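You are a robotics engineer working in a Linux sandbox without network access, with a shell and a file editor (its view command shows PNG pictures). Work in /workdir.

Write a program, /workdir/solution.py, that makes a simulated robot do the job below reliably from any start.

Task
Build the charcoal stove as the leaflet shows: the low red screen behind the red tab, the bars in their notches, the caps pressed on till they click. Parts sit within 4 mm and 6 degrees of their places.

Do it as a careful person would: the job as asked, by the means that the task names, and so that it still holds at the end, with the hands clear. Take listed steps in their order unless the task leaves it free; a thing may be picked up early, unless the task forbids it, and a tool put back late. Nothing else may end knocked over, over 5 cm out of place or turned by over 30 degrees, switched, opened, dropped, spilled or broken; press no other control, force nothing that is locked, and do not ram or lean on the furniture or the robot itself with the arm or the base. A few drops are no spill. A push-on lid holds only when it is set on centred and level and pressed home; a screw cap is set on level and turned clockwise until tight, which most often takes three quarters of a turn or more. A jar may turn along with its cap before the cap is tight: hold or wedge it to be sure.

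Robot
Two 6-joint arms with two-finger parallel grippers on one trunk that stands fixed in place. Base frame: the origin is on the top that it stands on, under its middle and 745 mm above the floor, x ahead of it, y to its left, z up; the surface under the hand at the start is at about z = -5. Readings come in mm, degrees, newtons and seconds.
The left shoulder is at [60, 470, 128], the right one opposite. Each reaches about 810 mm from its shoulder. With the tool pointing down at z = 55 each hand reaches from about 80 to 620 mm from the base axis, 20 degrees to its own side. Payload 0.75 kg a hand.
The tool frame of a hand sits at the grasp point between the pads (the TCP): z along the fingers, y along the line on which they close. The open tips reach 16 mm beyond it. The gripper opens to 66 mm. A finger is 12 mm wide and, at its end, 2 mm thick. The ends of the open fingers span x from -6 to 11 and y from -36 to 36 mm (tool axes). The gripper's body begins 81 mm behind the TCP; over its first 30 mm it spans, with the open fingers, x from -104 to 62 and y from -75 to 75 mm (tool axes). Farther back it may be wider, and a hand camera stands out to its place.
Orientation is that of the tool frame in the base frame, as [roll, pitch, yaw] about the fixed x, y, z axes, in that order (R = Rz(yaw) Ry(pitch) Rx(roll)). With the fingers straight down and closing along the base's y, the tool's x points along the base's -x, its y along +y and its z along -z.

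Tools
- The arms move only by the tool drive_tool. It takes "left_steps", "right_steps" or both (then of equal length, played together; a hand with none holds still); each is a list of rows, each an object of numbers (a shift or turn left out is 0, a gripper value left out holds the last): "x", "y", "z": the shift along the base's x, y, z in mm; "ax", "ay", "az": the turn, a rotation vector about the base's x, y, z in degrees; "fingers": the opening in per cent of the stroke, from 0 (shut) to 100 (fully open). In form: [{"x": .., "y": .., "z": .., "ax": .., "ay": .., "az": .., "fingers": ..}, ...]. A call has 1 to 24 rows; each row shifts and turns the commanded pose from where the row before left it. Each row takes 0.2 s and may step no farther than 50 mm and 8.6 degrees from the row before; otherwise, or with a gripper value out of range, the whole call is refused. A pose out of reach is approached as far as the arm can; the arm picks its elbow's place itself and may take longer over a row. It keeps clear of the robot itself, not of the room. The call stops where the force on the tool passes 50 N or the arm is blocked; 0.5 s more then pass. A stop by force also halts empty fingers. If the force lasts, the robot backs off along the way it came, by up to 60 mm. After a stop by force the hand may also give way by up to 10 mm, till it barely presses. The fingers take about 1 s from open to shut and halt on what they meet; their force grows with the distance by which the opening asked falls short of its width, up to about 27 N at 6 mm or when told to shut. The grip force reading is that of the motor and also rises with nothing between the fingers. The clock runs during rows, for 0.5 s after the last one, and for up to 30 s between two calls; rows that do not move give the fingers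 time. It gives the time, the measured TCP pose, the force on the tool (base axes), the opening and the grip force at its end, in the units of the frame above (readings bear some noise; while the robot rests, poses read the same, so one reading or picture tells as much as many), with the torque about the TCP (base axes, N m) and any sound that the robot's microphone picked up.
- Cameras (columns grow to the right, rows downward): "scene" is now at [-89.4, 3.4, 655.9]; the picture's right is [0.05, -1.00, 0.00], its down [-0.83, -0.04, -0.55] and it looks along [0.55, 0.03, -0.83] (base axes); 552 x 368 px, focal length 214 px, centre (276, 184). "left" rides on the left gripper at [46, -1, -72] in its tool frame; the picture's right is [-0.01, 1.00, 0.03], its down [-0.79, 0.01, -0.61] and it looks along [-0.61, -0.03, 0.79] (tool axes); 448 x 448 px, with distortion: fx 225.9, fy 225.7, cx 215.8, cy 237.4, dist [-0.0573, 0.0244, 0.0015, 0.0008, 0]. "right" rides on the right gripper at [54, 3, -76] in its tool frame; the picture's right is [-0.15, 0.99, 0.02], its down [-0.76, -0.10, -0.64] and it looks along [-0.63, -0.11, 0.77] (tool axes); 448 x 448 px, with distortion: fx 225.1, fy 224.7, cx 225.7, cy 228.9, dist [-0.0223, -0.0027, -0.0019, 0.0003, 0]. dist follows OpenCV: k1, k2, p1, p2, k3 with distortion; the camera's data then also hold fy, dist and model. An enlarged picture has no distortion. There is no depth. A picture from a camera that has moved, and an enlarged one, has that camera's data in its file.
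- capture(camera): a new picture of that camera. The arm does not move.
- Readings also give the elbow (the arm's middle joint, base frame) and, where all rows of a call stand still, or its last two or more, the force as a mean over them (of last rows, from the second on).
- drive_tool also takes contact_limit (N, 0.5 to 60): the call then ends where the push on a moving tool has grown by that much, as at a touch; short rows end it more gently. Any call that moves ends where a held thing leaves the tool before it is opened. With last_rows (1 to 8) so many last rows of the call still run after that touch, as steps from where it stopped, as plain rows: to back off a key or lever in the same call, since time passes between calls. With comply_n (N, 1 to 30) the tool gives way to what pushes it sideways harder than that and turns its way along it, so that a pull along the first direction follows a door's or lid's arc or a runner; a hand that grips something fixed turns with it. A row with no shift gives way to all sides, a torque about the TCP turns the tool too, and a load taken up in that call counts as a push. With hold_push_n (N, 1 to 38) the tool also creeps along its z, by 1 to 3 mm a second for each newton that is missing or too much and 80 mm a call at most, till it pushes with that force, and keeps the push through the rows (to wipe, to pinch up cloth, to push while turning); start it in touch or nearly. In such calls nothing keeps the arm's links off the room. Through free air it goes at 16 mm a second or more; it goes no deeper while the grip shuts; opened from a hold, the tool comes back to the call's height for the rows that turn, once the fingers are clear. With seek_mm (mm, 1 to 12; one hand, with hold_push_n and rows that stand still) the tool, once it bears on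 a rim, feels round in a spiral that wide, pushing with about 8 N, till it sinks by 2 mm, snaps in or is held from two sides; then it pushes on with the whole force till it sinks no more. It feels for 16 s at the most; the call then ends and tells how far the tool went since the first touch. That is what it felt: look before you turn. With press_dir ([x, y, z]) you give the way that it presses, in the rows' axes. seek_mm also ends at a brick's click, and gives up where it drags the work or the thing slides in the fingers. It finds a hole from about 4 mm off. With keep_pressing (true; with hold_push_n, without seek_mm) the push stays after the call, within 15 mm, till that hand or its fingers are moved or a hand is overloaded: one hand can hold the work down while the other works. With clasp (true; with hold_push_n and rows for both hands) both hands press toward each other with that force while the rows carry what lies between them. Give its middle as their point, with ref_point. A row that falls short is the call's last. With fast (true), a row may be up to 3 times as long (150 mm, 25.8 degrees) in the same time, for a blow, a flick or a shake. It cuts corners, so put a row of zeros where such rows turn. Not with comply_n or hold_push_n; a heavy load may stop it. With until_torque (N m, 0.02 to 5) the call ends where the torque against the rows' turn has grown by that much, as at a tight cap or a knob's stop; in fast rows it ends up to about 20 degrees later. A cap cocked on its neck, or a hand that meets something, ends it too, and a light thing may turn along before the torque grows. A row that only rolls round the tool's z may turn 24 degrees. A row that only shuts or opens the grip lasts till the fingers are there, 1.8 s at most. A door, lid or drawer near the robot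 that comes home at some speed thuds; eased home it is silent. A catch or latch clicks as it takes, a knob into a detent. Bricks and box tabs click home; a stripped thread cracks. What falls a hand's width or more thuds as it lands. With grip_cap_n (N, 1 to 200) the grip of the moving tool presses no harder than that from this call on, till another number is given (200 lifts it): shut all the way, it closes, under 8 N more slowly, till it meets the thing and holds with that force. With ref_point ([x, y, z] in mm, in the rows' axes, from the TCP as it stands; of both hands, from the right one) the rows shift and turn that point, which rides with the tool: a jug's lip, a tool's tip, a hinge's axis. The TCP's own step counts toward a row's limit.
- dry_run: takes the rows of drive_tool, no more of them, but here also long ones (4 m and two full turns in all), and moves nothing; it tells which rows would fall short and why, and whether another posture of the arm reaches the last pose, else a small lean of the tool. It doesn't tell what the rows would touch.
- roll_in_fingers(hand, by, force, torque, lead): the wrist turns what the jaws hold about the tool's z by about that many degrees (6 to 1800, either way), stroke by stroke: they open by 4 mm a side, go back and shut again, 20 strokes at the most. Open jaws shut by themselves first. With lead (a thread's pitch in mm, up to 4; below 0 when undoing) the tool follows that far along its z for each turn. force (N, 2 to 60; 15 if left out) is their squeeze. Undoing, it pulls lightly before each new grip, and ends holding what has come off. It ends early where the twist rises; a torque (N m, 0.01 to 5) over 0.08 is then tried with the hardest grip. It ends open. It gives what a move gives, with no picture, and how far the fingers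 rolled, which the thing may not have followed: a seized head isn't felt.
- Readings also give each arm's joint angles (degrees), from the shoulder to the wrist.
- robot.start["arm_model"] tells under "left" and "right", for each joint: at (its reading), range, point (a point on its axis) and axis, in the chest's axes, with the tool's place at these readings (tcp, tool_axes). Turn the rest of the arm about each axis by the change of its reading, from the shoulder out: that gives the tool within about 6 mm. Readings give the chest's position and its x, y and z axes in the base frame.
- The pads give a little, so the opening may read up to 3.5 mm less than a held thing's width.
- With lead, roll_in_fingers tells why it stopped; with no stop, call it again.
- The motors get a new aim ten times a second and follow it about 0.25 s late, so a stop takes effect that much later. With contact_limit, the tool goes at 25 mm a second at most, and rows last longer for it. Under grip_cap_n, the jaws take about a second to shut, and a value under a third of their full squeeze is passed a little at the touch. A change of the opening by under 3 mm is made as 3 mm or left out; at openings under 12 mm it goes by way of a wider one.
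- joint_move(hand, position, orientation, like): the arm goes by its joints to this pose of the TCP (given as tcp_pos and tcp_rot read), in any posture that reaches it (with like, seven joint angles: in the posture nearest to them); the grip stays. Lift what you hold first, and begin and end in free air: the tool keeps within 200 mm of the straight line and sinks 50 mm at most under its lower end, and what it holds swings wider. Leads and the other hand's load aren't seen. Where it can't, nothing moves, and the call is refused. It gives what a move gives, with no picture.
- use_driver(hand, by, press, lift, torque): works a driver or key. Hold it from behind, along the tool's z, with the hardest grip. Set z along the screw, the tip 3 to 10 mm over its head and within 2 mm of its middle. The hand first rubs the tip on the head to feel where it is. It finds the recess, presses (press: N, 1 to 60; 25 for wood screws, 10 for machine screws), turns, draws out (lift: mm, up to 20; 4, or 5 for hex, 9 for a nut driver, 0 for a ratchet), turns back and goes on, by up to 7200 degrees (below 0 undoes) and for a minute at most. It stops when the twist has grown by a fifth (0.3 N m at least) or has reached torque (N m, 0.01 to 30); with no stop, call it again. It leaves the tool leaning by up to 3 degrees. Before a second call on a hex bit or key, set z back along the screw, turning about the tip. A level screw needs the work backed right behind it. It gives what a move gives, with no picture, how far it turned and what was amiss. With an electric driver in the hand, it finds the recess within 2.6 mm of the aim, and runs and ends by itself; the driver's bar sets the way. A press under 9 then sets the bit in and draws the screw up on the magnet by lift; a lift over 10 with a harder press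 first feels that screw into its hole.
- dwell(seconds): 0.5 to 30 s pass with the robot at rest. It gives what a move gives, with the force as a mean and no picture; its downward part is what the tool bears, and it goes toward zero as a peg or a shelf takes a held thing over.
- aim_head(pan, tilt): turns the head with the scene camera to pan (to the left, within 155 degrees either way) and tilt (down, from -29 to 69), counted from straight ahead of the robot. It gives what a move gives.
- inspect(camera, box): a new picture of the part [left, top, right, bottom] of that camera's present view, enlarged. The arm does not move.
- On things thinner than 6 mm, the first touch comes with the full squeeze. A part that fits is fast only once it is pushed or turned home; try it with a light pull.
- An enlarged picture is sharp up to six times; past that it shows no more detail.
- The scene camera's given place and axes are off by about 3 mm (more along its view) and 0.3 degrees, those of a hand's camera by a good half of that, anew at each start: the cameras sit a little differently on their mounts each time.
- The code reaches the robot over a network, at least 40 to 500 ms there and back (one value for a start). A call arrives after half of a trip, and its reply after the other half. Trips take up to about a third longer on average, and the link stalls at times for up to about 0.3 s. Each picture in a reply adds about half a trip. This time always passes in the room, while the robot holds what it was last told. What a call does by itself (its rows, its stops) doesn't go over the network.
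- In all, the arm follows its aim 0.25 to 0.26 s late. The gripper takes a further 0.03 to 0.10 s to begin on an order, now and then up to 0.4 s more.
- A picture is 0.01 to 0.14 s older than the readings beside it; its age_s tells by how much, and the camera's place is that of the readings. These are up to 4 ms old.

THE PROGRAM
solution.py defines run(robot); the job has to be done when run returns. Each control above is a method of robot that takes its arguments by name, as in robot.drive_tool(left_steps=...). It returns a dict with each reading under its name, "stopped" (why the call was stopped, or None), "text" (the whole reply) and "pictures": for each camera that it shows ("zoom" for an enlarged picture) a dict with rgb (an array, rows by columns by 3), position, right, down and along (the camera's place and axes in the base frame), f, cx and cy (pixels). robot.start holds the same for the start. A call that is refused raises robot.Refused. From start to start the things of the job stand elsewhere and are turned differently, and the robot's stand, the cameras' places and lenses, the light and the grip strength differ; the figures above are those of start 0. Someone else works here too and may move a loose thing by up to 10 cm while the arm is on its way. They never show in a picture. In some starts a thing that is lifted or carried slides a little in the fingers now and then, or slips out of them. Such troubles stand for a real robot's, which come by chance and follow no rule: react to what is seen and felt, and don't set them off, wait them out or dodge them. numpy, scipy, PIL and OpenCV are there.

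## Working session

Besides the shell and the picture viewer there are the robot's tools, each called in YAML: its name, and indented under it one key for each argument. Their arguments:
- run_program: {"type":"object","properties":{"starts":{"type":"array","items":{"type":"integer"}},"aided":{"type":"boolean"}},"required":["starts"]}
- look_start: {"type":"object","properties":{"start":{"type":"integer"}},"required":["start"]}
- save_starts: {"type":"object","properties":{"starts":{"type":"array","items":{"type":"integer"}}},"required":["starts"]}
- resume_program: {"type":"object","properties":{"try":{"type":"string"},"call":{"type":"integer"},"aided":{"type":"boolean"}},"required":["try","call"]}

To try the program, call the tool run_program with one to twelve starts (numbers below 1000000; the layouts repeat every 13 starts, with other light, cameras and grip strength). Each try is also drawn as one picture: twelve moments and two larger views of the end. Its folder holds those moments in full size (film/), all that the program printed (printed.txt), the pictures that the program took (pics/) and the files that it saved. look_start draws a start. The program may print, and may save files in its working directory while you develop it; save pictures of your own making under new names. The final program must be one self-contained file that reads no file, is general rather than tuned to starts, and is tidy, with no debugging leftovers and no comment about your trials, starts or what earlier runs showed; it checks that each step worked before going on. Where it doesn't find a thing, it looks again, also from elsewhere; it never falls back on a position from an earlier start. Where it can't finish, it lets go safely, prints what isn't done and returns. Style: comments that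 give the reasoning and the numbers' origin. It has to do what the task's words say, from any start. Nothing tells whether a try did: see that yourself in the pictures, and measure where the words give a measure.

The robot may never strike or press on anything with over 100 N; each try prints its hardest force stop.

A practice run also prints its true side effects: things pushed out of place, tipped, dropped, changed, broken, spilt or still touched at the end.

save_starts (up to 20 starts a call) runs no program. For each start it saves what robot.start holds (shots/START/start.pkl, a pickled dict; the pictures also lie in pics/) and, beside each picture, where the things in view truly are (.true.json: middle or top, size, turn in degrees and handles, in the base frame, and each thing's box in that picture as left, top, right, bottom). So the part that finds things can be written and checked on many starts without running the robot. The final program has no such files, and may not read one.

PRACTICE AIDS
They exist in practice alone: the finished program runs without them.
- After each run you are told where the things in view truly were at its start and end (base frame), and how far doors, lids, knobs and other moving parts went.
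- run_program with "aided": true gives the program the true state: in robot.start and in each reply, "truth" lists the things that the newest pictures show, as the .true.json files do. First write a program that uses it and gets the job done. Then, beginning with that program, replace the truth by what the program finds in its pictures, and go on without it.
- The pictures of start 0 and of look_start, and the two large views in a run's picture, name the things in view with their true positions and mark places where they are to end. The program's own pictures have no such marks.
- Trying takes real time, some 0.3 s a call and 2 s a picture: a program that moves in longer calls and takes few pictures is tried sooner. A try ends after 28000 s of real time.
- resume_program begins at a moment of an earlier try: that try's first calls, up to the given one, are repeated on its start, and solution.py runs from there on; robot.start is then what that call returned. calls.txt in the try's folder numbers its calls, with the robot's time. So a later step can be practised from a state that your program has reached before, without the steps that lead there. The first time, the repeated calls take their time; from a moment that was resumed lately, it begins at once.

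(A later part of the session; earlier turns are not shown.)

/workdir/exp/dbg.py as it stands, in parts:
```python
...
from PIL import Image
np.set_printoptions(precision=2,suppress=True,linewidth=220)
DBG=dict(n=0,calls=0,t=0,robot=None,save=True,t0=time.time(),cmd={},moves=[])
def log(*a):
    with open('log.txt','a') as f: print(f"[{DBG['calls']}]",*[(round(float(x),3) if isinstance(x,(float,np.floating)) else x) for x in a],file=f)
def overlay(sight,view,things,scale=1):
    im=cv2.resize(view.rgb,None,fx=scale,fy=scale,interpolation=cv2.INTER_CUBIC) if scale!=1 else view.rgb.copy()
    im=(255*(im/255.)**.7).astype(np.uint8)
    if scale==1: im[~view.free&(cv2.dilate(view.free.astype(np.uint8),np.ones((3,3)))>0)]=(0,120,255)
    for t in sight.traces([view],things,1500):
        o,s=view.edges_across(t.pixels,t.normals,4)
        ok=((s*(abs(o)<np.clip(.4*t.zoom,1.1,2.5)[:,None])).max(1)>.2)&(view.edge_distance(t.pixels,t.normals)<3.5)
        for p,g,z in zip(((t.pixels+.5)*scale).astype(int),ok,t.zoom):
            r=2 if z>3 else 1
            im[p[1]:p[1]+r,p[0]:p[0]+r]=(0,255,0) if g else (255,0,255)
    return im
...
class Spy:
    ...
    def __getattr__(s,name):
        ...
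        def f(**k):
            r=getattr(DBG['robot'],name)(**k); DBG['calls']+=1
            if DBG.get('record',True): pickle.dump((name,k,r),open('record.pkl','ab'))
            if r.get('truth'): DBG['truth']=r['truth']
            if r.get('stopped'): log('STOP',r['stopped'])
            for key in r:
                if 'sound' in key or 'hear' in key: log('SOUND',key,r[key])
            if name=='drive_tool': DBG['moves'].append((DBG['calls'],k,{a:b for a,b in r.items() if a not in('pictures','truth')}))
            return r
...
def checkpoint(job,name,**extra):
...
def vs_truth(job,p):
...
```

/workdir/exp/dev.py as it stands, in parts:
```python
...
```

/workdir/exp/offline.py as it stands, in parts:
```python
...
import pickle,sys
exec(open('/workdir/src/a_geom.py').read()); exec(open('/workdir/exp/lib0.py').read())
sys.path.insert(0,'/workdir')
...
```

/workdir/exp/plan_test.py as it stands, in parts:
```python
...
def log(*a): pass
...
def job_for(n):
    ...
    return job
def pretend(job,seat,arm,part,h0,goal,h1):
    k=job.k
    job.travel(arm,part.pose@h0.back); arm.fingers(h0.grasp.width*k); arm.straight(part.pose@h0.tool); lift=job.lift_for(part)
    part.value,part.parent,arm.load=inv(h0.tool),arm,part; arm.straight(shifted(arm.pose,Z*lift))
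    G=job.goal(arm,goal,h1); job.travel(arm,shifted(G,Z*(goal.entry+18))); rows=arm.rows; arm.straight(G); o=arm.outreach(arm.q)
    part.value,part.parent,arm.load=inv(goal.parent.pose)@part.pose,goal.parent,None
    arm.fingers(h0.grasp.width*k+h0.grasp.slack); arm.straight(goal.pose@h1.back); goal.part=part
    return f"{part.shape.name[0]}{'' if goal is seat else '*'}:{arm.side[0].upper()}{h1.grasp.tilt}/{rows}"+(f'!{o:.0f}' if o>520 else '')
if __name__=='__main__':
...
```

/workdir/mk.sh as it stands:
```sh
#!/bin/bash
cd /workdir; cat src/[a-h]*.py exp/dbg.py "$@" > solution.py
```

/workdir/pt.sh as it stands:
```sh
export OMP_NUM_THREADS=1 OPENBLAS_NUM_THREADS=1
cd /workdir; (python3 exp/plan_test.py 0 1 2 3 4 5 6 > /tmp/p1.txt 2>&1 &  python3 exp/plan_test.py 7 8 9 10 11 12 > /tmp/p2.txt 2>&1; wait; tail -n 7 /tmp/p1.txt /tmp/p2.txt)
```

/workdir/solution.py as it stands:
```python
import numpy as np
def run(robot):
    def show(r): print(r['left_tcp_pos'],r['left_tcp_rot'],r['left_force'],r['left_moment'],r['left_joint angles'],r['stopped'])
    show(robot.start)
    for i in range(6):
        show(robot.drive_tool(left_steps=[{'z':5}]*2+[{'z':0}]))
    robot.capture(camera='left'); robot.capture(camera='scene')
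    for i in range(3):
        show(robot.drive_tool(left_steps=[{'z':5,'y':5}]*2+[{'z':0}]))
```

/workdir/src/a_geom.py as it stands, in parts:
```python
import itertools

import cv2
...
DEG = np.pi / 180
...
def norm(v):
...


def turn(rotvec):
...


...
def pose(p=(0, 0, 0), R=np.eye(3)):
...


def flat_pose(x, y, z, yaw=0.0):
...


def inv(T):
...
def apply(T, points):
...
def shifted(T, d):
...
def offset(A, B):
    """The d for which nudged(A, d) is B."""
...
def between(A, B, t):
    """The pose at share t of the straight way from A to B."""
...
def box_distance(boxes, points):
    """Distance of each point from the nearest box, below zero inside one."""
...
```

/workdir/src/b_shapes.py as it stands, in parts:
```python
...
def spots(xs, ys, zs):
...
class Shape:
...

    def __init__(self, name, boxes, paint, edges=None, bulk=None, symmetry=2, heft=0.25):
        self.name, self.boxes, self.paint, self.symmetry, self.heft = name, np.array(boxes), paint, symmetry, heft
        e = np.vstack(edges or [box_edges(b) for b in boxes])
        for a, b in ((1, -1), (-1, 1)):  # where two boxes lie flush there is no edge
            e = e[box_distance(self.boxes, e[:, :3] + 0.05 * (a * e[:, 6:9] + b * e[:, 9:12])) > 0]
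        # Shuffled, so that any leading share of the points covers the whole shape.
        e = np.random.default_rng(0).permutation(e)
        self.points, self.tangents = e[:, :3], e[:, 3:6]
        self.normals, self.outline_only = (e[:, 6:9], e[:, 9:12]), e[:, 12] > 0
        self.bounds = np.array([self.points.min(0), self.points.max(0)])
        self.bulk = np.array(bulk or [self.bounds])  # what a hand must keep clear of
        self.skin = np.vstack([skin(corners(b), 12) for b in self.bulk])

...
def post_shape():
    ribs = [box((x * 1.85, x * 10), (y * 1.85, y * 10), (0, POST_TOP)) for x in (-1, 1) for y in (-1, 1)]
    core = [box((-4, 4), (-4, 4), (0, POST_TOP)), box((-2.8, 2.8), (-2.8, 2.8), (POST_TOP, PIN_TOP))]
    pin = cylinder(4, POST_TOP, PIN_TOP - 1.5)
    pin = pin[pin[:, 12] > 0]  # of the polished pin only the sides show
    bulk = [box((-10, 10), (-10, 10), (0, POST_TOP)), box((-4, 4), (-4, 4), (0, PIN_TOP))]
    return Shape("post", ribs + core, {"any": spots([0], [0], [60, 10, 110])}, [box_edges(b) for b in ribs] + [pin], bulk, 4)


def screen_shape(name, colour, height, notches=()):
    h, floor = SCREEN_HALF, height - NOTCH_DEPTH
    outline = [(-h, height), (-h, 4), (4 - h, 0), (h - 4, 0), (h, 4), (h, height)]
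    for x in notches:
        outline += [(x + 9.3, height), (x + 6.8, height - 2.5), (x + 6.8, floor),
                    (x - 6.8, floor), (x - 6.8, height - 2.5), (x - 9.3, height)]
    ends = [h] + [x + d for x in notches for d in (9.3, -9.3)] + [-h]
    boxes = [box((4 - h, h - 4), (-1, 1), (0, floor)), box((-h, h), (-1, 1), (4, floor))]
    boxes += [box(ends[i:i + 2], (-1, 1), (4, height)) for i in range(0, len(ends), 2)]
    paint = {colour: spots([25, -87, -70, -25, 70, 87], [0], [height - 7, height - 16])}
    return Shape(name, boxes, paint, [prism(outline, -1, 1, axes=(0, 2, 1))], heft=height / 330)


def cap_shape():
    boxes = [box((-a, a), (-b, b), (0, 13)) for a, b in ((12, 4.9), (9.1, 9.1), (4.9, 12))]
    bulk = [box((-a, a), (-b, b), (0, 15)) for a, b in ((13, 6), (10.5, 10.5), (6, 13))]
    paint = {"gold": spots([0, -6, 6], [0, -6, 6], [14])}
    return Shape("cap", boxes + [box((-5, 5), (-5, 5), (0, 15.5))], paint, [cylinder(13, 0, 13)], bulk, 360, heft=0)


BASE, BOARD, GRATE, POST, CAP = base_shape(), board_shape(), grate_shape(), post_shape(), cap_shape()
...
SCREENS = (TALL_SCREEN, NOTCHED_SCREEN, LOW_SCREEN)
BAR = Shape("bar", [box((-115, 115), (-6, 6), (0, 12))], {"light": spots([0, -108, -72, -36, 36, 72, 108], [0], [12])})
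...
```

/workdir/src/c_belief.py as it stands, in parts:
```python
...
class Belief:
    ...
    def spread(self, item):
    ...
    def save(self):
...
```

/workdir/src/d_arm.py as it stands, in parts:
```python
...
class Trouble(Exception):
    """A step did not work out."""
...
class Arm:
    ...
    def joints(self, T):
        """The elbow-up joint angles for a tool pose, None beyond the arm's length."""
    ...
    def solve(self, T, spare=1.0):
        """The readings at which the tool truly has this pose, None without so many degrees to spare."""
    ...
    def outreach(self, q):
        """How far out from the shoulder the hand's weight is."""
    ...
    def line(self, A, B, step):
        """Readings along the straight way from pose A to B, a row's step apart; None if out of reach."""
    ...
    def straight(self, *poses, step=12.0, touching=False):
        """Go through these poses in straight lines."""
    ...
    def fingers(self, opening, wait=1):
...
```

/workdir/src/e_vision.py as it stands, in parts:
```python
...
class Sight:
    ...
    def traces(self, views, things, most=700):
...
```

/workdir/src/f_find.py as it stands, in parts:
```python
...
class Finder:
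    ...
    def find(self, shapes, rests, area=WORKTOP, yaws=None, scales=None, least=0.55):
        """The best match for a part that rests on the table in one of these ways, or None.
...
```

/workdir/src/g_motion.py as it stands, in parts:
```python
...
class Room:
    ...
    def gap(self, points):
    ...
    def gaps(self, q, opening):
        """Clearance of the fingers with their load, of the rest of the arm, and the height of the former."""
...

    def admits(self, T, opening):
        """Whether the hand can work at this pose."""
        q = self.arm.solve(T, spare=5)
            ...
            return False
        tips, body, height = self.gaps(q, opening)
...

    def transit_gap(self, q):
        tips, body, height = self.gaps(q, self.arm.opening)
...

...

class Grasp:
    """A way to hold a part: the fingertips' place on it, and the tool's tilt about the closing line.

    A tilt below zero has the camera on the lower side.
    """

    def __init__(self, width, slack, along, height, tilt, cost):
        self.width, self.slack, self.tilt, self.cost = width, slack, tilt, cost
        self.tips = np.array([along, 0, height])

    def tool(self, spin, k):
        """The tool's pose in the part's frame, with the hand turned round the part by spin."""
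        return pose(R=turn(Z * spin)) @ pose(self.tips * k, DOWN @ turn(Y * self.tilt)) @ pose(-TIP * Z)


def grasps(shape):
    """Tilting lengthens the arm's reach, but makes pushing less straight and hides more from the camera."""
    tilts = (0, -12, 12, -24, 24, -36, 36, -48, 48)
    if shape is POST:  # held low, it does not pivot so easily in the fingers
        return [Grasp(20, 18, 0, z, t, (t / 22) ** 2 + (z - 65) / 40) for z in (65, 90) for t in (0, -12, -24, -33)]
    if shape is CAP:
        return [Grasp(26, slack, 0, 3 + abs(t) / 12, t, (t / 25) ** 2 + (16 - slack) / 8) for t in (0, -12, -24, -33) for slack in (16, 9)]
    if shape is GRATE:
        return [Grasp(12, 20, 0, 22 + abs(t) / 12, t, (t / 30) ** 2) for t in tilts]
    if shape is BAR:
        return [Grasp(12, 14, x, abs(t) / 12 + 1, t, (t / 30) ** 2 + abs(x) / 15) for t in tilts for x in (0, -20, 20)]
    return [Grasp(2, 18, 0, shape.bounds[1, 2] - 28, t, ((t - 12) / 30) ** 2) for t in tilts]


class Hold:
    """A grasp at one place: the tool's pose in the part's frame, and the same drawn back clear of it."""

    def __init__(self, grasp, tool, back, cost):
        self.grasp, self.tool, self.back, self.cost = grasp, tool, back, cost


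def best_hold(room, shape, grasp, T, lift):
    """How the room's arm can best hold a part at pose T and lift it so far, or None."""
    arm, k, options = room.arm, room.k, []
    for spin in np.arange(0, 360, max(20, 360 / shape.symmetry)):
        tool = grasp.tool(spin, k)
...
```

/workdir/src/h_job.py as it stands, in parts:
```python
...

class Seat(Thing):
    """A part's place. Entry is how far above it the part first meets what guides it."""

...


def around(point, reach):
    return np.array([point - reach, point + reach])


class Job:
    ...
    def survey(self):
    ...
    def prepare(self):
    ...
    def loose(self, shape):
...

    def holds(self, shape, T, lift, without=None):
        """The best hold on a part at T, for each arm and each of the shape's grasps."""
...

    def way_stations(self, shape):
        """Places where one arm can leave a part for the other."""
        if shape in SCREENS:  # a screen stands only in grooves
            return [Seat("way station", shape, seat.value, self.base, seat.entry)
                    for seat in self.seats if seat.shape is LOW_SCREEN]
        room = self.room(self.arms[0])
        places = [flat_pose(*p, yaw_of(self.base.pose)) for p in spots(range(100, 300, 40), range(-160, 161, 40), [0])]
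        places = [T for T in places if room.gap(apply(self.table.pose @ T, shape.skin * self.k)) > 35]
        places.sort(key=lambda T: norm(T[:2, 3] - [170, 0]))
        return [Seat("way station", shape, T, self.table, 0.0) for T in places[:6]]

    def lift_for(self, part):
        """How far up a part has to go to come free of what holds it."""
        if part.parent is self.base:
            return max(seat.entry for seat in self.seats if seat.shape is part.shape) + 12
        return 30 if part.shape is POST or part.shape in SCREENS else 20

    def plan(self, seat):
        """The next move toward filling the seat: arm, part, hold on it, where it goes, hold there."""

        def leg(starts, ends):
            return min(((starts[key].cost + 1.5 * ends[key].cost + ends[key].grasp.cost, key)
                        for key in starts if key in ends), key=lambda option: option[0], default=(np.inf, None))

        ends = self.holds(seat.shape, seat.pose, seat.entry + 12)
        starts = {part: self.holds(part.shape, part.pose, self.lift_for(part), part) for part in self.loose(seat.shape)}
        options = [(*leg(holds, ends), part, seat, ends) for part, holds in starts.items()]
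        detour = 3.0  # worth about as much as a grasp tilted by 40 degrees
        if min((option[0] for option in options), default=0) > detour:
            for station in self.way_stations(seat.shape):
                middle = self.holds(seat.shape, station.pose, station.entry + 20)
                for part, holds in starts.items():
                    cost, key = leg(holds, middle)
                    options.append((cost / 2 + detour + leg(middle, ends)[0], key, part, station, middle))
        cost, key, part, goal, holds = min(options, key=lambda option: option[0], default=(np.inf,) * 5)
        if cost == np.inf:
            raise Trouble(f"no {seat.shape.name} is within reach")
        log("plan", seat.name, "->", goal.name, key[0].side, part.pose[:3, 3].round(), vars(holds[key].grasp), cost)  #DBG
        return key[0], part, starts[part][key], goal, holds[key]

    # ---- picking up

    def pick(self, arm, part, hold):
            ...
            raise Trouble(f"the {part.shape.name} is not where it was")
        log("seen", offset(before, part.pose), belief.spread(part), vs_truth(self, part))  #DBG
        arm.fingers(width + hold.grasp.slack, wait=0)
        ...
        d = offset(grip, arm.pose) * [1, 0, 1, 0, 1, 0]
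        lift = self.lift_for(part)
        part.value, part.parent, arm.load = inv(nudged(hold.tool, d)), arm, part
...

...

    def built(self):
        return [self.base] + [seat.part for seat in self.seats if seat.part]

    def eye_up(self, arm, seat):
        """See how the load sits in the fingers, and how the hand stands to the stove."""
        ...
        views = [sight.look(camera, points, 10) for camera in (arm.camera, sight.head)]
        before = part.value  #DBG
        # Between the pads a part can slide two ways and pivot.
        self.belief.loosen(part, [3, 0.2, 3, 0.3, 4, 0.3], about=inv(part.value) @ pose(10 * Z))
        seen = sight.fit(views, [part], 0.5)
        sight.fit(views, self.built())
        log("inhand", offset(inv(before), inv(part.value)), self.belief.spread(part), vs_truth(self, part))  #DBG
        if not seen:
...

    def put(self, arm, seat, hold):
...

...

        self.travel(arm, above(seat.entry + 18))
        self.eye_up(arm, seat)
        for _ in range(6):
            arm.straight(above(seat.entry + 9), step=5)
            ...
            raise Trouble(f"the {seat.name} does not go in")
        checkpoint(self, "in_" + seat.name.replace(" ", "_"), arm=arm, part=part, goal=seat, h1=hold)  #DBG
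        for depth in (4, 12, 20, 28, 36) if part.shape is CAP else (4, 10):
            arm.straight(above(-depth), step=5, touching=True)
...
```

```bash
cd /workdir && cat > /tmp/e.py <<'EOF'
__name__='x'
exec(open('/workdir/exp/plan_test.py').read())
def why(job,shape,T,lift,without,tag):
    for arm in job.arms:
        room=job.room(arm,without); out=[]
        for g in grasps(shape):
            if g.tips[0]: continue
            if best_hold(room,shape,g,T,lift): out.append(f'{g.tilt}:OK'); continue
            rs=[]
            for spin in (0,180):
                for h in (0,lift):
                    P=shifted(T@g.tool(spin,job.k),Z*h); q=arm.joints(P)
                    if q is None: r=None; break
                    bad=[f'j{j+1}={q[j]:.0f}' for j in range(6) if not arm.range[j,0]+5<q[j]<arm.range[j,1]-5]
                    if q[2]<42: bad.append(f'el{q[2]:.0f}')
                    if arm.outreach(q)>575: bad.append(f'o{arm.outreach(q):.0f}')
                    t,b,hh=room.gaps(q,g.width*job.k+g.slack)
                    if t<.5: bad.append(f'tip{t:.0f}')
                    if b<12: bad.append(f'body{b:.0f}')
                    r=','.join(bad) or 'back'
                    if bad: break
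                if r: rs.append(r)
            if rs: out.append(f"{g.tilt}:{'|'.join(rs)}")
        print('  ',tag,T[:3,3].round(),arm.side,' '.join(out))
for n in map(int,sys.argv[1:]):
    job=job_for(n)
    try:
        for seat in job.seats:
            while not seat.part: pretend(job,seat,*job.plan(seat))
    except Trouble as e:
        print(n,seat.name,e,job.arms[0].range.T if n==1 else '')
        why(job,seat.shape,seat.pose,seat.entry+12,None,'seat')
        for p in job.loose(seat.shape)[:1]: why(job,seat.shape,p.pose,job.lift_for(p),p,'part')
        for w in job.way_stations(seat.shape)[:1]: why(job,seat.shape,w.pose,w.entry+20,None,'way')
EOF
export OMP_NUM_THREADS=1; python3 /tmp/e.py 1 3 4 > /tmp/p1.txt & python3 /tmp/e.py 5 9 10 >/tmp/p2.txt; wait; cat /tmp/p[12].txt
```

```text
1 right notched screen no notched screen is within reach [[-175. -104.    2. -175.    8. -175.]
 [ 175.   70.  178.  175.  126.  175.]]
   seat [351.  -6.  39.] left 0:el37|el37 -24:body4 24:el34 -36:body-7 36:body11 -48:body-5 48:body2
   seat [351.  -6.  39.] right -12:el22 12:el22 -24:body4 24:OK -36:body-7 36:body11 -48:body-5 48:body2
   part [500. 431.  11.] left 0:OK -12:OK 12:OK -24:OK 24:OK -36:OK 36:OK -48:tip-1|tip-0 48:tip-0|tip-1
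   part [500. 431.  11.] right 
   way [246.  89.  39.] left 0:OK -12:OK 12:OK -24:body4|body4 24:OK -36:body-7|body-7 36:body11|body11 -48:body-5|j5=133,el39,body-5 48:j5=133,el39,body2|body2
   way [246.  89.  39.] right -24:body4 24:el40 -36:body-7 36:body11 -48:body-5 48:body2
3 right notched screen no notched screen is within reach 
   seat [357.   6.  32.] left -12:el21 12:el21 -24:body4 24:el42 -36:body-10 36:body9 -48:body-9 48:body-1
   seat [357.   6.  32.] right 0:el35|el35 -24:body4 24:el37 -36:body-10 36:body9 -48:body-9 48:body-1
   part [488. 458.   4.] left 0:OK -12:OK 12:OK -24:OK 24:OK -36:OK 36:OK -48:OK 48:OK
   part [488. 458.   4.] right 
   way [251. 106.  32.] left 0:OK -12:OK 12:OK -24:body4|body4 24:OK -36:body-10|body-10 36:body9|body9 -48:body-9|j5=127,body-9 48:j5=127,body-1|body-1
   way [251. 106.  32.] right -12:el33,o578 12:el33,o578 -24:body4 24:el26 -36:body-10 36:body9 -48:body-9 48:body-1
4 front low screen no low screen is within reach 
   seat [269. 244.  35.] left 0:body11|body11 -12:body9|body9 12:body-1|body-1 -24:body-9|body-9 24:body-2|body-2 -36:body-10|body-10 36:body-2|body-2 -48:body-11|body-11 48:body-2|body-2
   seat [269. 244.  35.] right -48:el32,o638,body-11 48:el32,o638,body-2
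   part [483. 583.   6.] left 0:OK -12:OK 12:OK -24:OK 24:OK -36:OK 36:OK -48:body11|body11 48:body1|body1
   part [483. 583.   6.] right 
   way [269. 244.  35.] left 0:body11|body11 -12:body9|body9 12:body-1|body-1 -24:body-9|body-9 24:body-2|body-2 -36:body-10|body-10 36:body-2|body-2 -48:body-11|body-11 48:body-2|body-2
   way [269. 244.  35.] right -48:el32,o638,body-11 48:el32,o638,body-2
5 right notched screen no notched screen is within reach 
   seat [377.  -9.  37.] left -12:el41 12:el41 -24:body4 -36:body-7 36:body12 -48:body-5 48:body3
   seat [377.  -9.  37.] right 0:el36|el36 -24:body4 24:OK -36:body-7 36:body12 -48:body-5 48:body3
   part [496. 420.   9.] left 0:OK -12:OK 12:OK -24:OK 24:OK -36:OK 36:OK -48:tip-0|tip-0 48:tip-0|tip-0
   part [496. 420.   9.] right 
   way [270.  81.  37.] left 0:OK -12:OK 12:OK -24:body4|body4 24:OK -36:body-7|j5=122,body-7 36:j5=122,body12|body12 -48:body-5|j5=142,el20,body-5 48:j5=142,el20,body3|body3
   way [270.  81.  37.] right -24:body4 24:el38 -36:body-7 36:body12 -48:body-5 48:body3
9 back tall screen no tall screen is within reach 
   seat [464.  26.  38.] left -12:el28,o578 12:el28,o578 -24:body4 -36:body-9 36:body10 -48:body-7 48:body0
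   seat [464.  26.  38.] right -24:el27,o594,body4 24:el27,o594 -36:body-9 36:body10 -48:body-7 48:body0
   part [538. 340.  10.] left 0:OK -12:OK 12:OK -24:OK 24:OK -36:OK 36:OK -48:tip-0,body8|tip0,body8 48:tip0,body8|tip-0,body8
   part [538. 340.  10.] right 
   way [261.  26.  39.] left 0:OK -12:OK 12:OK -24:body4|el33,body4 24:OK -36:body-9 36:body10 -48:body-7 48:body0
   way [261.  26.  39.] right -12:OK 12:OK -24:body4 24:OK -36:body-9 36:body10 -48:body-7 48:body0
10 front bar no bar is within reach 
   seat [318. 173. 121.] left 0:OK -12:OK 12:OK -24:OK 24:OK -36:OK 36:OK -48:body8|body8 48:OK
   seat [318. 173. 121.] right -36:el24,o613 36:el24,o613 -48:o592,body8 48:o592
   part [ 334. -158.   16.] left -36:o600 36:o600 -48:o578,body-3 48:o578,body-13
   part [ 334. -158.   16.] right 0:OK -12:OK 12:OK -24:OK 24:OK -36:OK 36:OK -48:body-3|body-3 48:body-13|body-13
```

```bash
cd /workdir && python3 - <<'EOF'
p='src/g_motion.py'; s=open(p).read()
old=s[s.index('    def admits(self'):s.index('    def transit_gap')]
s=s.replace(old,'''    def risk(self, T, opening):
        """The cost of working at this pose: 0 in free air, infinite where the hand cannot be."""
        q = self.arm.solve(T, spare=4)
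        if q is None:
            return np.inf
        tips, body, height = self.gaps(q, opening)
        return max(0, 14 - body) / 5 if tips > 0.5 and body > 5 and height > 0.5 else np.inf

''')
s=s[:s.index('class Grasp:')]+'''class Grasp:
    """A way to hold a part: a point in it, how far the tips bite past that, and the tool's tilt about the closing line.

    A tilt below zero has the camera on the lower side. The fingers open by slack beyond the part's width.
    """

    def __init__(self, width, slack, along, height, bite, tilt, cost):
        self.width, self.slack, self.bite, self.tilt, self.cost = width, slack, bite, tilt, cost
        self.point = np.array([along, 0, height])

    def tool(self, spin, k):
        """The tool's pose in the part's frame, with the hand turned round the part by spin."""
        return pose(R=turn(Z * spin)) @ pose(self.point * k, DOWN @ turn(Y * self.tilt)) @ pose((self.bite - TIP) * Z)


def grasps(shape):
    """Tilting lengthens the arm's reach and rights what has fallen over, but makes pushing less straight."""
    tilts = [0] + [s * t for t in (12, 22, 30, 38, 46) for s in (-1, 1)]
    if shape is POST:  # held low, it does not pivot so easily in the fingers
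        return [Grasp(20, 18, 0, z, 5, t, (t / 25) ** 2 + (t > 0) + (z - 70) / 40) for z in (70, 95) for t in tilts + [-58, 58, -75, -90]]
    if shape is CAP:
        return [Grasp(26, slack, 0, 8, 5 - 2.5 * abs(np.sin(2 * t * DEG)), t, min(t / 25, 3, key=abs) ** 2 + (t > 0) + (16 - slack) / 8)
                for t in tilts + [-58, -90, -122, -135, 135, -150, 180] for slack in (16, 9)]
    if shape is GRATE:
        return [Grasp(12, 20, 0, 29, 6, t, (t / 30) ** 2) for t in tilts]
    if shape is BAR:
        return [Grasp(12, 14, x, 6 + abs(t) / 20, 5, t, (t / 30) ** 2 + abs(x) / 12) for t in tilts for x in (0, -20, 20)]
    return [Grasp(2, 18, x, shape.bounds[1, 2] - depth, 5, t, ((t - 8) / 30) ** 2 + abs(x) / 12 + (22 - depth) / 14)
            for t in tilts for x in (0, -20, 20) for depth in (22, 11)]


class Hold:
    """A grasp at one place: the tool's pose in the part's frame, and the same drawn back clear of it."""

    def __init__(self, grasp, tool, back, cost):
        self.grasp, self.tool, self.back, self.cost = grasp, tool, back, cost


def strain(arm, T):
    """The cost of the posture for a pose.

    A straight elbow or wrist and a twisted forearm make small moves coarse. At
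    full stretch the joints' friction alone reads as a force near the robot's limit.
    """
    q = arm.solve(T, spare=4)
    if q is None or q[2] < 38 or arm.outreach(q) > 590:
        return np.inf
    excess = [(arm.outreach(q) - 490) / 45, (62 - q[2]) / 16, (35 - q[4]) / 15, abs(q[3]) / 80, (abs(q[5]) - 90) / 120]
    return norm(np.maximum(excess, 0)) ** 2


def best_hold(room, shape, grasp, T, lift):
    """How the room's arm can best hold a part at pose T and lift it so far, or None."""
    arm, k, best = room.arm, room.k, None
    if box_distance(shape.bulk * k, apply(grasp.tool(0, k), PALM_SKIN)).min() < 6:
        return None
    tools = [grasp.tool(spin, k) for spin in np.arange(0, 360, max(20, 360 / shape.symmetry))]
    options = [(max(strain(arm, shifted(T @ tool, Z * h)) for h in (0, lift)), tool) for tool in tools]
    opening = grasp.width * k + grasp.slack
    for cost, tool in sorted(options, key=lambda option: option[0]):
        grip = T @ tool
        rise = apply(T, shape.skin * k)[:, 2].max() - apply(grip, TIP * Z)[2] + 22
        for way in (-grip[:3, 2], Z) if grip[2, 2] < -0.4 else ():
            back, risk = shifted(grip, way * rise / way[2]), 0
            for P in [between(grip, back, t) for t in (0, 0.33, 0.67, 1)] + [shifted(grip, Z * h) for h in np.arange(lift, 5, -20)]:
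                if cost + risk >= (best.cost if best else np.inf):
                    break
                risk = max(risk, room.risk(P, opening), strain(arm, P) - cost)
            if cost + risk < (best.cost if best else np.inf):
                best = Hold(grasp, tool, inv(T) @ back, cost + risk)
    return best


class Place(Thing):
    """Where a part is or may be put. Entry is how far above it the part first meets what guides it."""

    def __init__(self, name, shape, T, parent, entry, part=None):
        super().__init__(shape, T, parent)
        self.name, self.entry, self.part = name, entry, part


Move = collections.namedtuple("Move", "cost arm start start_hold end end_hold")


class Planner:
    """Chooses part, hand and grasp, and any way stations where the part changes hands or grasps."""

    DETOUR = 3.0  # a stop on the way is worth about as much as a grasp tilted by 45 degrees

    def __init__(self, shape, arms, room_for):
        self.shape, self.arms, self.room_for = shape, arms, functools.cache(room_for)
        self.grasps = sorted(grasps(shape), key=lambda grasp: grasp.cost)
        self.holds = {}

    def hold(self, arm, grasp, place):
        if (arm, grasp, place) not in self.holds:
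            self.holds[arm, grasp, place] = best_hold(self.room_for(arm, place.part), self.shape, grasp, place.pose, place.entry + 18)
        return self.holds[arm, grasp, place]

    def move(self, start, end, budget):
        """The cheapest single move between two places, None if there is none within the budget."""
        best = None
        for grasp, arm in itertools.product(self.grasps, self.arms):
            there = grasp.cost < budget and self.hold(arm, grasp, end)
            here = there and grasp.cost + there.cost < budget and self.hold(arm, grasp, start)
            if here and grasp.cost + there.cost + here.cost < budget:
                budget = grasp.cost + there.cost + here.cost
                best = Move(budget, arm, start, here, end, there)
        return best

    def first_move(self, starts, stations, seat):
        """The first move of the cheapest chain from any start to the seat, sought backward from the seat."""
        best, budget, frontier, stations = None, 100.0, {seat: 0.0}, list(stations)
        while frontier:
            place = min(frontier, key=frontier.get)
            spent = frontier.pop(place)
            for start in starts:
                move = self.move(start, place, budget - spent)
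                if move:
                    best, budget = move, spent + move.cost
            stations = [station for station in stations if station is not place]
            for station in stations:
                move = self.move(station, place, min(budget, frontier.get(station, budget)) - spent - self.DETOUR)
                if move:
                    frontier[station] = spent + self.DETOUR + move.cost
        return best


'''
open(p,'w').write(s)
p='src/a_geom.py'; s=open(p).read()
s=s.replace('import itertools\n','import collections\nimport functools\nimport itertools\n')
open(p,'w').write(s)
p='src/h_job.py'; s=open(p).read()
s=s[:s.index('class Seat(')]+s[s.index('def around('):]
s=s.replace('Seat(','Place(')
old=s[s.index('    def holds(self'):s.index('    # ---- picking up')]
s=s.replace(old,'''    def way_stations(self, shape):
        """Places where a part can be left for another hand or grasp."""
        if shape in SCREENS:  # a screen stands only in grooves
            return [Place("way station", shape, seat.value, self.base, seat.entry)
                    for seat in self.seats if seat.shape in SCREENS and not seat.part]
        room, stations = self.room(self.arms[0]), []
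        grid = sorted(spots(range(90, 420, 30), range(-150, 151, 30), [0]), key=lambda p: norm((p - 150 * X) * [1, 2, 0]))
        for rest in shape.rests:
            for yaw in np.arange(0, 360 / (shape.symmetry if rest[2, 2] > 0.5 else 1), 45):
                R = turn(Z * yaw) @ rest
                points = shape.skin * self.k @ R.T
                places = (pose(p - Z * points[:, 2].min(), R) for p in grid if room.gap(apply(self.table.pose, p + points - Z * points[:, 2].min())) > 30)
                chosen = []
                for T in places:
                    if all(norm((T - other)[:3, 3]) > 55 for other in chosen):
                        chosen.append(T)
                    if len(chosen) == (3 if rest[2, 2] > 0.5 else 1):
                        break
                stations += [Place("way station", shape, T, self.table, 0.0) for T in chosen]
        return stations

    def place_of(self, part):
        """Where a loose part is, with the height at which it comes free of what holds it."""
        if part.parent is self.base:
            entry = max(seat.entry for seat in self.seats if seat.shape is part.shape)
        else:
            entry = 16 if part.shape is POST or part.shape in SCREENS else 2
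        return Place("old place", part.shape, part.value, part.parent, entry, part)

    def plan(self, seat):
        """The next move toward filling the seat."""
        starts = [self.place_of(part) for part in self.loose(seat.shape)]
        move = Planner(seat.shape, self.arms, self.room).first_move(starts, self.way_stations(seat.shape), seat)
        if not move:
            raise Trouble(f"no {seat.shape.name} is within reach")
        log("plan", seat.name, "->", move.end.name, move.arm.side, move.start.pose[:3, 3].round(), move.end_hold.grasp.point, move.end_hold.grasp.tilt, move.cost)  #DBG
        return move

''')
s=s.replace('lift = self.lift_for(part)','lift = self.place_of(part).entry + 16')
open(p,'w').write(s)
p='src/b_shapes.py'; s=open(p).read()
s=s.replace('symmetry=2, heft=0.25):','symmetry=2, heft=0.25, topples=()):').replace('''        e = np.vstack(edges or''','''        self.rests = [turn(rotation) for rotation in (0 * X, *topples)]  # the ways in which it can lie
        e = np.vstack(edges or''').replace('[pin], bulk, 4)','[pin], bulk, 4, topples=[90 * Y])').replace('bulk, 360, heft=0)','bulk, 360, heft=0, topples=[90 * Y, 180 * Y])').replace('heft=height / 330)','heft=height / 330, topples=[90 * X])')
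open(p,'w').write(s)
p='exp/plan_test.py'; s=open(p).read()
s=s.replace('def pretend(job,seat,arm,part,h0,goal,h1):\n    k=job.k','def pretend(job,seat,cost,arm,start,h0,goal,h1):\n    k=job.k; part=start.part').replace('job.lift_for(part)','start.entry+16').replace('''/{rows}"+(f'!{o:.0f}' if o>520 else '')''','''"+(f'x{h1.grasp.point[0]:.0f}' if h1.grasp.point[0] else '')+(f'({cost:.1f})' if cost>1.5 else '')''')
open(p,'w').write(s)
EOF
bash pt.sh
```

```text
==> /tmp/p1.txt <==
0 29s g:L-12 g:L0 p*:R0 p:L0 p:R-22(2.5) p*:R0 p:L0 p:R0 t:L30 n:L38x20(4.3) n:L12 l:L0 b*:R-12 b:L-12 b:R38(3.2) b:R30(2.1) c*:R0 c:L0 c:R-22(2.0) c*:R0 c:L0 c:R0
1 28s g:L0 g:L22 p*:R0 p:L0 p:R-38(4.5) p*:R0 p:L0 p:R0 t:L22 n:L30(3.5) n:L12 l:L0 b:L-38x-20(6.3) b:R-38(4.5) b:R30(2.9) c*:R0 c:L0 c:R-30(2.9) c*:R0 c:L0 c:R0
2 27s g:L0 g:L0 p*:R-12 p:L0 p:L-30(3.7) p*:R-22(2.3) p:L0 p:R-46(7.2) t:L12 n:L0 n:L12 l:L0 b:L-12 b:L-22 b:L-22 c:L-22(1.7) c:L-30(3.0) c*:R0 c:L0 c*:R-12 c:L0
3 29s g:L0 g:L0 p*:R0 p:L0 p:R-38(6.4) p*:R0 p:L0 p:R-22(1.7) t:L22 n:L30(2.1) n:L12 l:L0 b*:R0 b:L0 b*:R0 b:L0 b*:R0 b:L0 c*:R0 c:L0 c:R-30(3.8) c*:R0 c:L0 c:R-12
4 22s g:L0 g:L0 p*:R0 p:L0 p:L-30(3.7) p*:R-12 p:L0 p:R-38(5.4) t:L12 n:L12 n:L22 l:L0 b:L-12 b:L-22 b:L-30(2.1) c:L-22(1.5) c:L-30(2.0) c*:R0 c:L0 c*:R0 c:L0
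5 31s g:L-12 g:L0 p*:R-12 p:L0 p:R-38(5.8) p*:R-12 p:L0 p:R-22(2.2) t:L30 n:L38x20(5.3) n:L12 l:L0 b*:R0 b:L0 b*:R0 b:L0 b*:R0 b:L0 c*:R0 c:L0 c:R-30(4.0) c*:R0 c:L0 c:R-12
6 28s g:L0 g:L0 p*:R-12 p:L0 p*:R0 p:L-30(3.0) p*:R-12 p:L0 p:R-22(1.8) t:L30 n:L22 n:L22(3.4) l:L0 b:L-30(1.6) b:L-30(1.8) b:L-30(2.9) c*:R-12 c:L0 c:L-30(4.6) c*:R-12 c:L0 c:R-22(1.5)

==> /tmp/p2.txt <==
7 26s g:L0 g:L0 p*:R0 p:L0 p:R-30(3.7) p*:R0 p:L0 p:R-12 t:L12 n*:L0 n:R30 n:L12 l:L0 b:R38x20(7.0) b:R38(3.3) b:R30(1.7) c*:R0 c:L0 c:R-30(2.6) c*:R0 c:L0 c:R0
8 30s g:L-12 g:L0 p*:R0 p:L0 p:R-38(5.8) p*:R0 p:L0 p:R-12 t:L30 n:L38x20(4.6) n:L12 l:L0 b*:R0 b:L-12 b*:R0 b:L0 b*:R0 b:L0 c*:R0 c:L0 c:R-30(3.6) c*:R0 c:L0 c:R-12
9 23s g:L22(2.2) g:L0 p*:R0 p:L-12 p:R-22(1.6) p*:R0 p:L0 p:R0 t:L38x20(4.1) n*:L12 n:R22 n:L12 l:L0 b:R38(3.3) b:R30(1.7) b:R-22 c*:R0 c:L-12 c:R-22 c*:R0 c:L0 c:R0
10 32s g:L0 g:L0 p*:R0 p:L0 p*:R-12 p:L-22 p*:R-12 p:L0 p:R-30(3.0) t:L12 n:L12 n:L12 l:L0 b*:R0 b:L0 b*:R0 b:L0 b*:R0 b:L0 c*:R0 c:L0 c*:R0 c:L-22 c*:R0 c:L0 c:R-22(1.8)
11 30s g:L0 g:L0 p*:R0 p:L0 p:R-30(3.6) p*:R0 p:L0 p:R-12 t:L30 n:L38x20(4.0) n:L12 l:L0 b*:R0 b:L-12 b*:R0 b:L0 b:R30(2.3) c*:R0 c:L0 c:R-30(2.1) c*:R0 c:L0 c:R0
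12 26s g:L-12 g:L0 p*:R0 p:L-12 p:R-30(6.0) p*:R0 p:L0 p:R-12 t:L38(2.7) n:L30(1.7) n:L0 l:L0 b:L-38(5.1) b*:R0 b:L0 b*:R0 b:L0 c*:R0 c:L-12 c:R-30(3.4) c*:R0 c:L0 c:R-12
```

```bash
cd /workdir && python3 - <<'EOF'
p='src/h_job.py'; s=open(p).read()
old=s[s.index('    def built(self):'):s.index('    def eye_up')]
s=s.replace(old,'''    def neighbours(self, seat):
        """The base and the parts that guide a part into this seat."""
        way = apply(seat.pose, seat.shape.skin * self.k)
        return [self.base] + [other.part for other in self.seats if other.part and box_distance(
            other.shape.bulk * self.k, apply(inv(other.pose), way)).min() < 4]

''').replace('self.built()','self.neighbours(seat)')
s=s.replace('''        checkpoint(self, "in_" + seat.name.replace(" ", "_"), arm=arm, part=part, goal=seat, h1=hold)  #DBG
''','')
s=s.replace('''            self.eye_up(arm, seat)
            log("probe"''','''            if not seat.entry:
                break
            self.eye_up(arm, seat)
            log("probe"''')
s=s.replace('''        before = part.value  #DBG
''','''        before = part.value  #DBG
''').replace('''log("inhand", offset(inv(before), inv(part.value)), self.belief.spread(part), vs_truth(self, part))''','''log("inhand", offset(inv(before), inv(part.value)).round(1), self.belief.spread(part).round(1))''').replace('''log("seen", offset(before, part.pose), belief.spread(part), vs_truth(self, part))''','''log("seen", offset(before, part.pose).round(1))''').replace(', vs_truth(self, part))',')')
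open(p,'w').write(s)
p='exp/dbg.py'; s=open(p).read()
s=s.replace("precision=2","precision=1").replace("for t in sight.traces([view],things,1500)","for t in sight.traces([view],things,600)")
s=s.replace("""print(f"[{DBG['calls']}]",*[(round(float(x),3) if isinstance(x,(float,np.floating)) else x) for x in a],file=f)""","""print(' '.join(' '.join([f"[{DBG['calls']}]"]+[str(round(float(x),2) if isinstance(x,(float,np.floating)) else x) for x in a]).split()).replace('[ ','[').replace(' ]',']'),file=f)""")
s=s.replace("if r.get('stopped'): log('STOP',r['stopped'])","DBG['t']=r.get('time_s',DBG['t'])\n            if r.get('stopped'): log('STOP',DBG['t'],r['stopped'])")
s=s.replace("""            for key in r:
                if 'sound' in key or 'hear' in key: log('SOUND',key,r[key])
""","""            extra=r.get('text','').split('head pan, tilt')[-1].split('\\n')[1:]
            if name=='drive_tool' and extra and not r.get('stopped'): log('TEXT',extra)
""")
open(p,'w').write(s)
EOF
cat > exp/e11.py <<'EOF'
def run(robot):
    job=Job(Spy(robot)); job.prepare(); checkpoint(job,'prep'); k=job.k
    for n,seat in enumerate(job.seats):
        bad=0
        while not seat.part and bad<3:
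            move=None
            try:
                move=job.plan(seat); log('time',DBG['t'],time.time()-DBG['t0'],time.process_time())
                job.pick(move.arm,move.start.part,move.start_hold)
                job.put(move.arm,move.end,move.end_hold)
                checkpoint(job,f's{n}' + ('' if move.end is seat else 'w'))
            except Trouble as t:
                log('TROUBLE',t); bad+=1
                if not move: break
                arm,part=move.arm,move.start.part
                job.sight.things.remove(part); arm.load=None; arm.fingers(arm.opening+15)
                try: arm.straight(shifted(arm.pose,-50*arm.pose[:3,2]))
                except Trouble: pass
                f=job.survey(); Image.fromarray(f.view.rgb).save(f'survey{DBG["calls"]}.jpg')
                p=f.find([part.shape],[flat_pose(0,0,z) for z in (0,10*k,18*k)],around(arm.pose[:3,3]*0+move.start.pose[:3,3],400)); log('refound',p and p.pose[:3,3])
EOF
./mk.sh exp/e11.py
```

```text
(no output)
```

run_program:
  starts: [0,2]
  aided: true

```text
start 0: the program ran to its end; ended at 1157 s after 689 calls; force stops 0; side effects: none; picture: runs/022_start0/film.png
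truly, at the start (base frame, mm): coal grate middle [310.0, 311.0, 15.0], turned 82.0 degrees; coal grate middle [321.0, 451.0, 15.0], turned 56.0 degrees; low screen middle [478.0, 376.0, 34.0], turned 86.0 degrees; notched screen middle [516.0, 374.0, 57.0], turned -94.0 degrees; notched screen middle [600.0, 367.0, 57.0], turned -94.0 degrees; tall screen middle [558.0, 370.0, 57.0], turned -94.0 degrees; grooved post middle [388.0, -165.0, 72.0], turned 81.0 degrees; grooved post middle [377.0, -229.0, 72.0], turned 81.0 degrees; grooved post middle [367.0, -293.0, 72.0], turned 81.0 degrees; grooved post middle [357.0, -357.0, 72.0], turned -6.0 degrees; pot bar middle [127.0, -221.0, 20.0], turned 81.0 degrees; pot bar middle [170.0, -224.0, 20.0], turned 76.0 degrees; pot bar middle [225.0, -231.0, 20.0], turned 80.0 degrees; post cap middle [313.0, -172.0, 14.0], turned -133.0 degrees; post cap middle [295.0, -235.0, 14.0], turned -114.0 degrees; post cap middle [297.0, -282.0, 14.0], turned 138.0 degrees
truly, at the end (base frame, mm): coal grate middle [351.0, 41.0, 34.0], turned 87.0 degrees; coal grate middle [354.0, 128.0, 34.0], turned 88.0 degrees; low screen middle [248.0, 86.0, 63.0], turned 88.0 degrees; notched screen middle [348.0, -21.0, 87.0], turned -2.0 degrees; notched screen middle [356.0, 188.0, 87.0], turned 179.0 degrees; tall screen middle [456.0, 81.0, 87.0], turned -92.0 degrees; grooved post middle [460.0, 185.0, 81.0], turned 178.0 degrees; grooved post middle [244.0, -17.0, 81.0], turned -2.0 degrees; grooved post middle [251.0, 192.0, 81.0], turned 88.0 degrees; grooved post middle [452.0, -24.0, 81.0], turned 88.0 degrees; pot bar middle [405.0, 84.0, 132.0], turned -92.0 degrees; pot bar middle [351.0, 68.0, 136.0], turned -92.0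 degrees; pot bar middle [156.0, 91.0, 1.0], turned 90.0 degrees; post cap middle [336.0, -232.0, 14.0], turned -133.0 degrees; post cap middle [460.0, 185.0, 147.0], turned -38.0 degrees; post cap middle [452.0, -24.0, 147.0], turned 56.0 degrees

start 2: the program crashed; ended at 82 s after 33 calls; force stops 0; side effects: none; picture: runs/022_start2/film.png
truly, at the start (base frame, mm): coal grate middle [275.0, 460.0, 15.0], turned 91.0 degrees; coal grate middle [221.0, 632.0, 15.0], turned -77.0 degrees; low screen middle [427.0, 553.0, 34.0], turned 112.0 degrees; notched screen middle [464.0, 567.0, 58.0], turned -68.0 degrees; notched screen middle [503.0, 583.0, 58.0], turned -68.0 degrees; tall screen middle [542.0, 599.0, 58.0], turned -68.0 degrees; grooved post middle [505.0, 47.0, 73.0], turned 178.0 degrees; grooved post middle [505.0, -19.0, 73.0], turned -84.0 degrees; grooved post middle [505.0, -84.0, 73.0], turned 90.0 degrees; grooved post middle [506.0, -150.0, 73.0], turned 90.0 degrees; pot bar middle [253.0, -36.0, 20.0], turned 90.0 degrees; pot bar middle [296.0, -42.0, 20.0], turned 99.0 degrees; pot bar middle [364.0, -27.0, 20.0], turned 96.0 degrees; post cap middle [435.0, 34.0, 14.0], turned -47.0 degrees; post cap middle [440.0, -31.0, 14.0], turned 167.0 degrees; post cap middle [409.0, -87.0, 14.0], turned 130.0 degrees
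truly, at the end (base frame, mm): coal grate middle [275.0, 460.0, 15.0], turned 91.0 degrees; coal grate middle [221.0, 632.0, 15.0], turned -77.0 degrees; low screen middle [427.0, 553.0, 34.0], turned 112.0 degrees; notched screen middle [464.0, 567.0, 58.0], turned -68.0 degrees; notched screen middle [503.0, 583.0, 58.0], turned -68.0 degrees; tall screen middle [542.0, 599.0, 58.0], turned -68.0 degrees; grooved post middle [505.0, 47.0, 73.0], turned 178.0 degrees; grooved post middle [505.0, -19.0, 73.0], turned -84.0 degrees; grooved post middle [505.0, -84.0, 73.0], turned 90.0 degrees; grooved post middle [506.0, -150.0, 73.0], turned 90.0 degrees; pot bar middle [253.0, -36.0, 20.0], turned 90.0 degrees; pot bar middle [296.0, -42.0, 20.0], turned 99.0 degrees; pot bar middle [364.0, -27.0, 20.0], turned 96.0 degrees; post cap middle [435.0, 34.0, 14.0], turned -47.0 degrees; post cap middle [440.0, -31.0, 14.0], turned 167.0 degrees; post cap middle [409.0, -87.0, 14.0], turned 130.0 degrees
Traceback (most recent call last):
  File "solution.py", line 1539, in run
    job=Job(Spy(robot)); job.prepare(); checkpoint(job,'prep'); k=job.k
                         ~~~~~~~~~~~^^
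  File "solution.py", line 1298, in prepare
    self.calibrate(arm, marks)
    ~~~~~~~~~~~~~~^^^^^^^^^^^^
  File "solution.py", line 1276, in calibrate
    q, mark = choices.pop(max(among, key=lambda i: doubt(choices[i][0])))
                          ~~~^^^^^^^^^^^^^^^^^^^^^^^^^^^^^^^^^^^^^^^^^^^
ValueError: max() iterable argument is empty
```

```bash
cd /workdir; for d in $(ls -d runs/* | tail -2); do echo $d; grep -E "TROUBLE|STOP|TEXT|refound" $d/log.txt | cut -c1-170; grep "time" $d/log.txt | tail -1; done
```

```text
runs/022_start0
[331] TROUBLE the right notched screen does not sit right
[345] refound [350.7 -32.7 5.]
[349] TROUBLE the notched screen is not where it was
[363] refound [324.8 5.8 5.]
[509] TROUBLE no bar is within reach
[513] TROUBLE the cap is not where it was
[527] refound [335.8 -237.2 -5.4]
[580] TEXT ['heard: snap']
[622] TEXT ['heard: snap']
[681] TEXT ['heard: snap']
[689] TROUBLE no cap is within reach
[655] time 1105.7 1139.03 89.17
runs/022_start2
```

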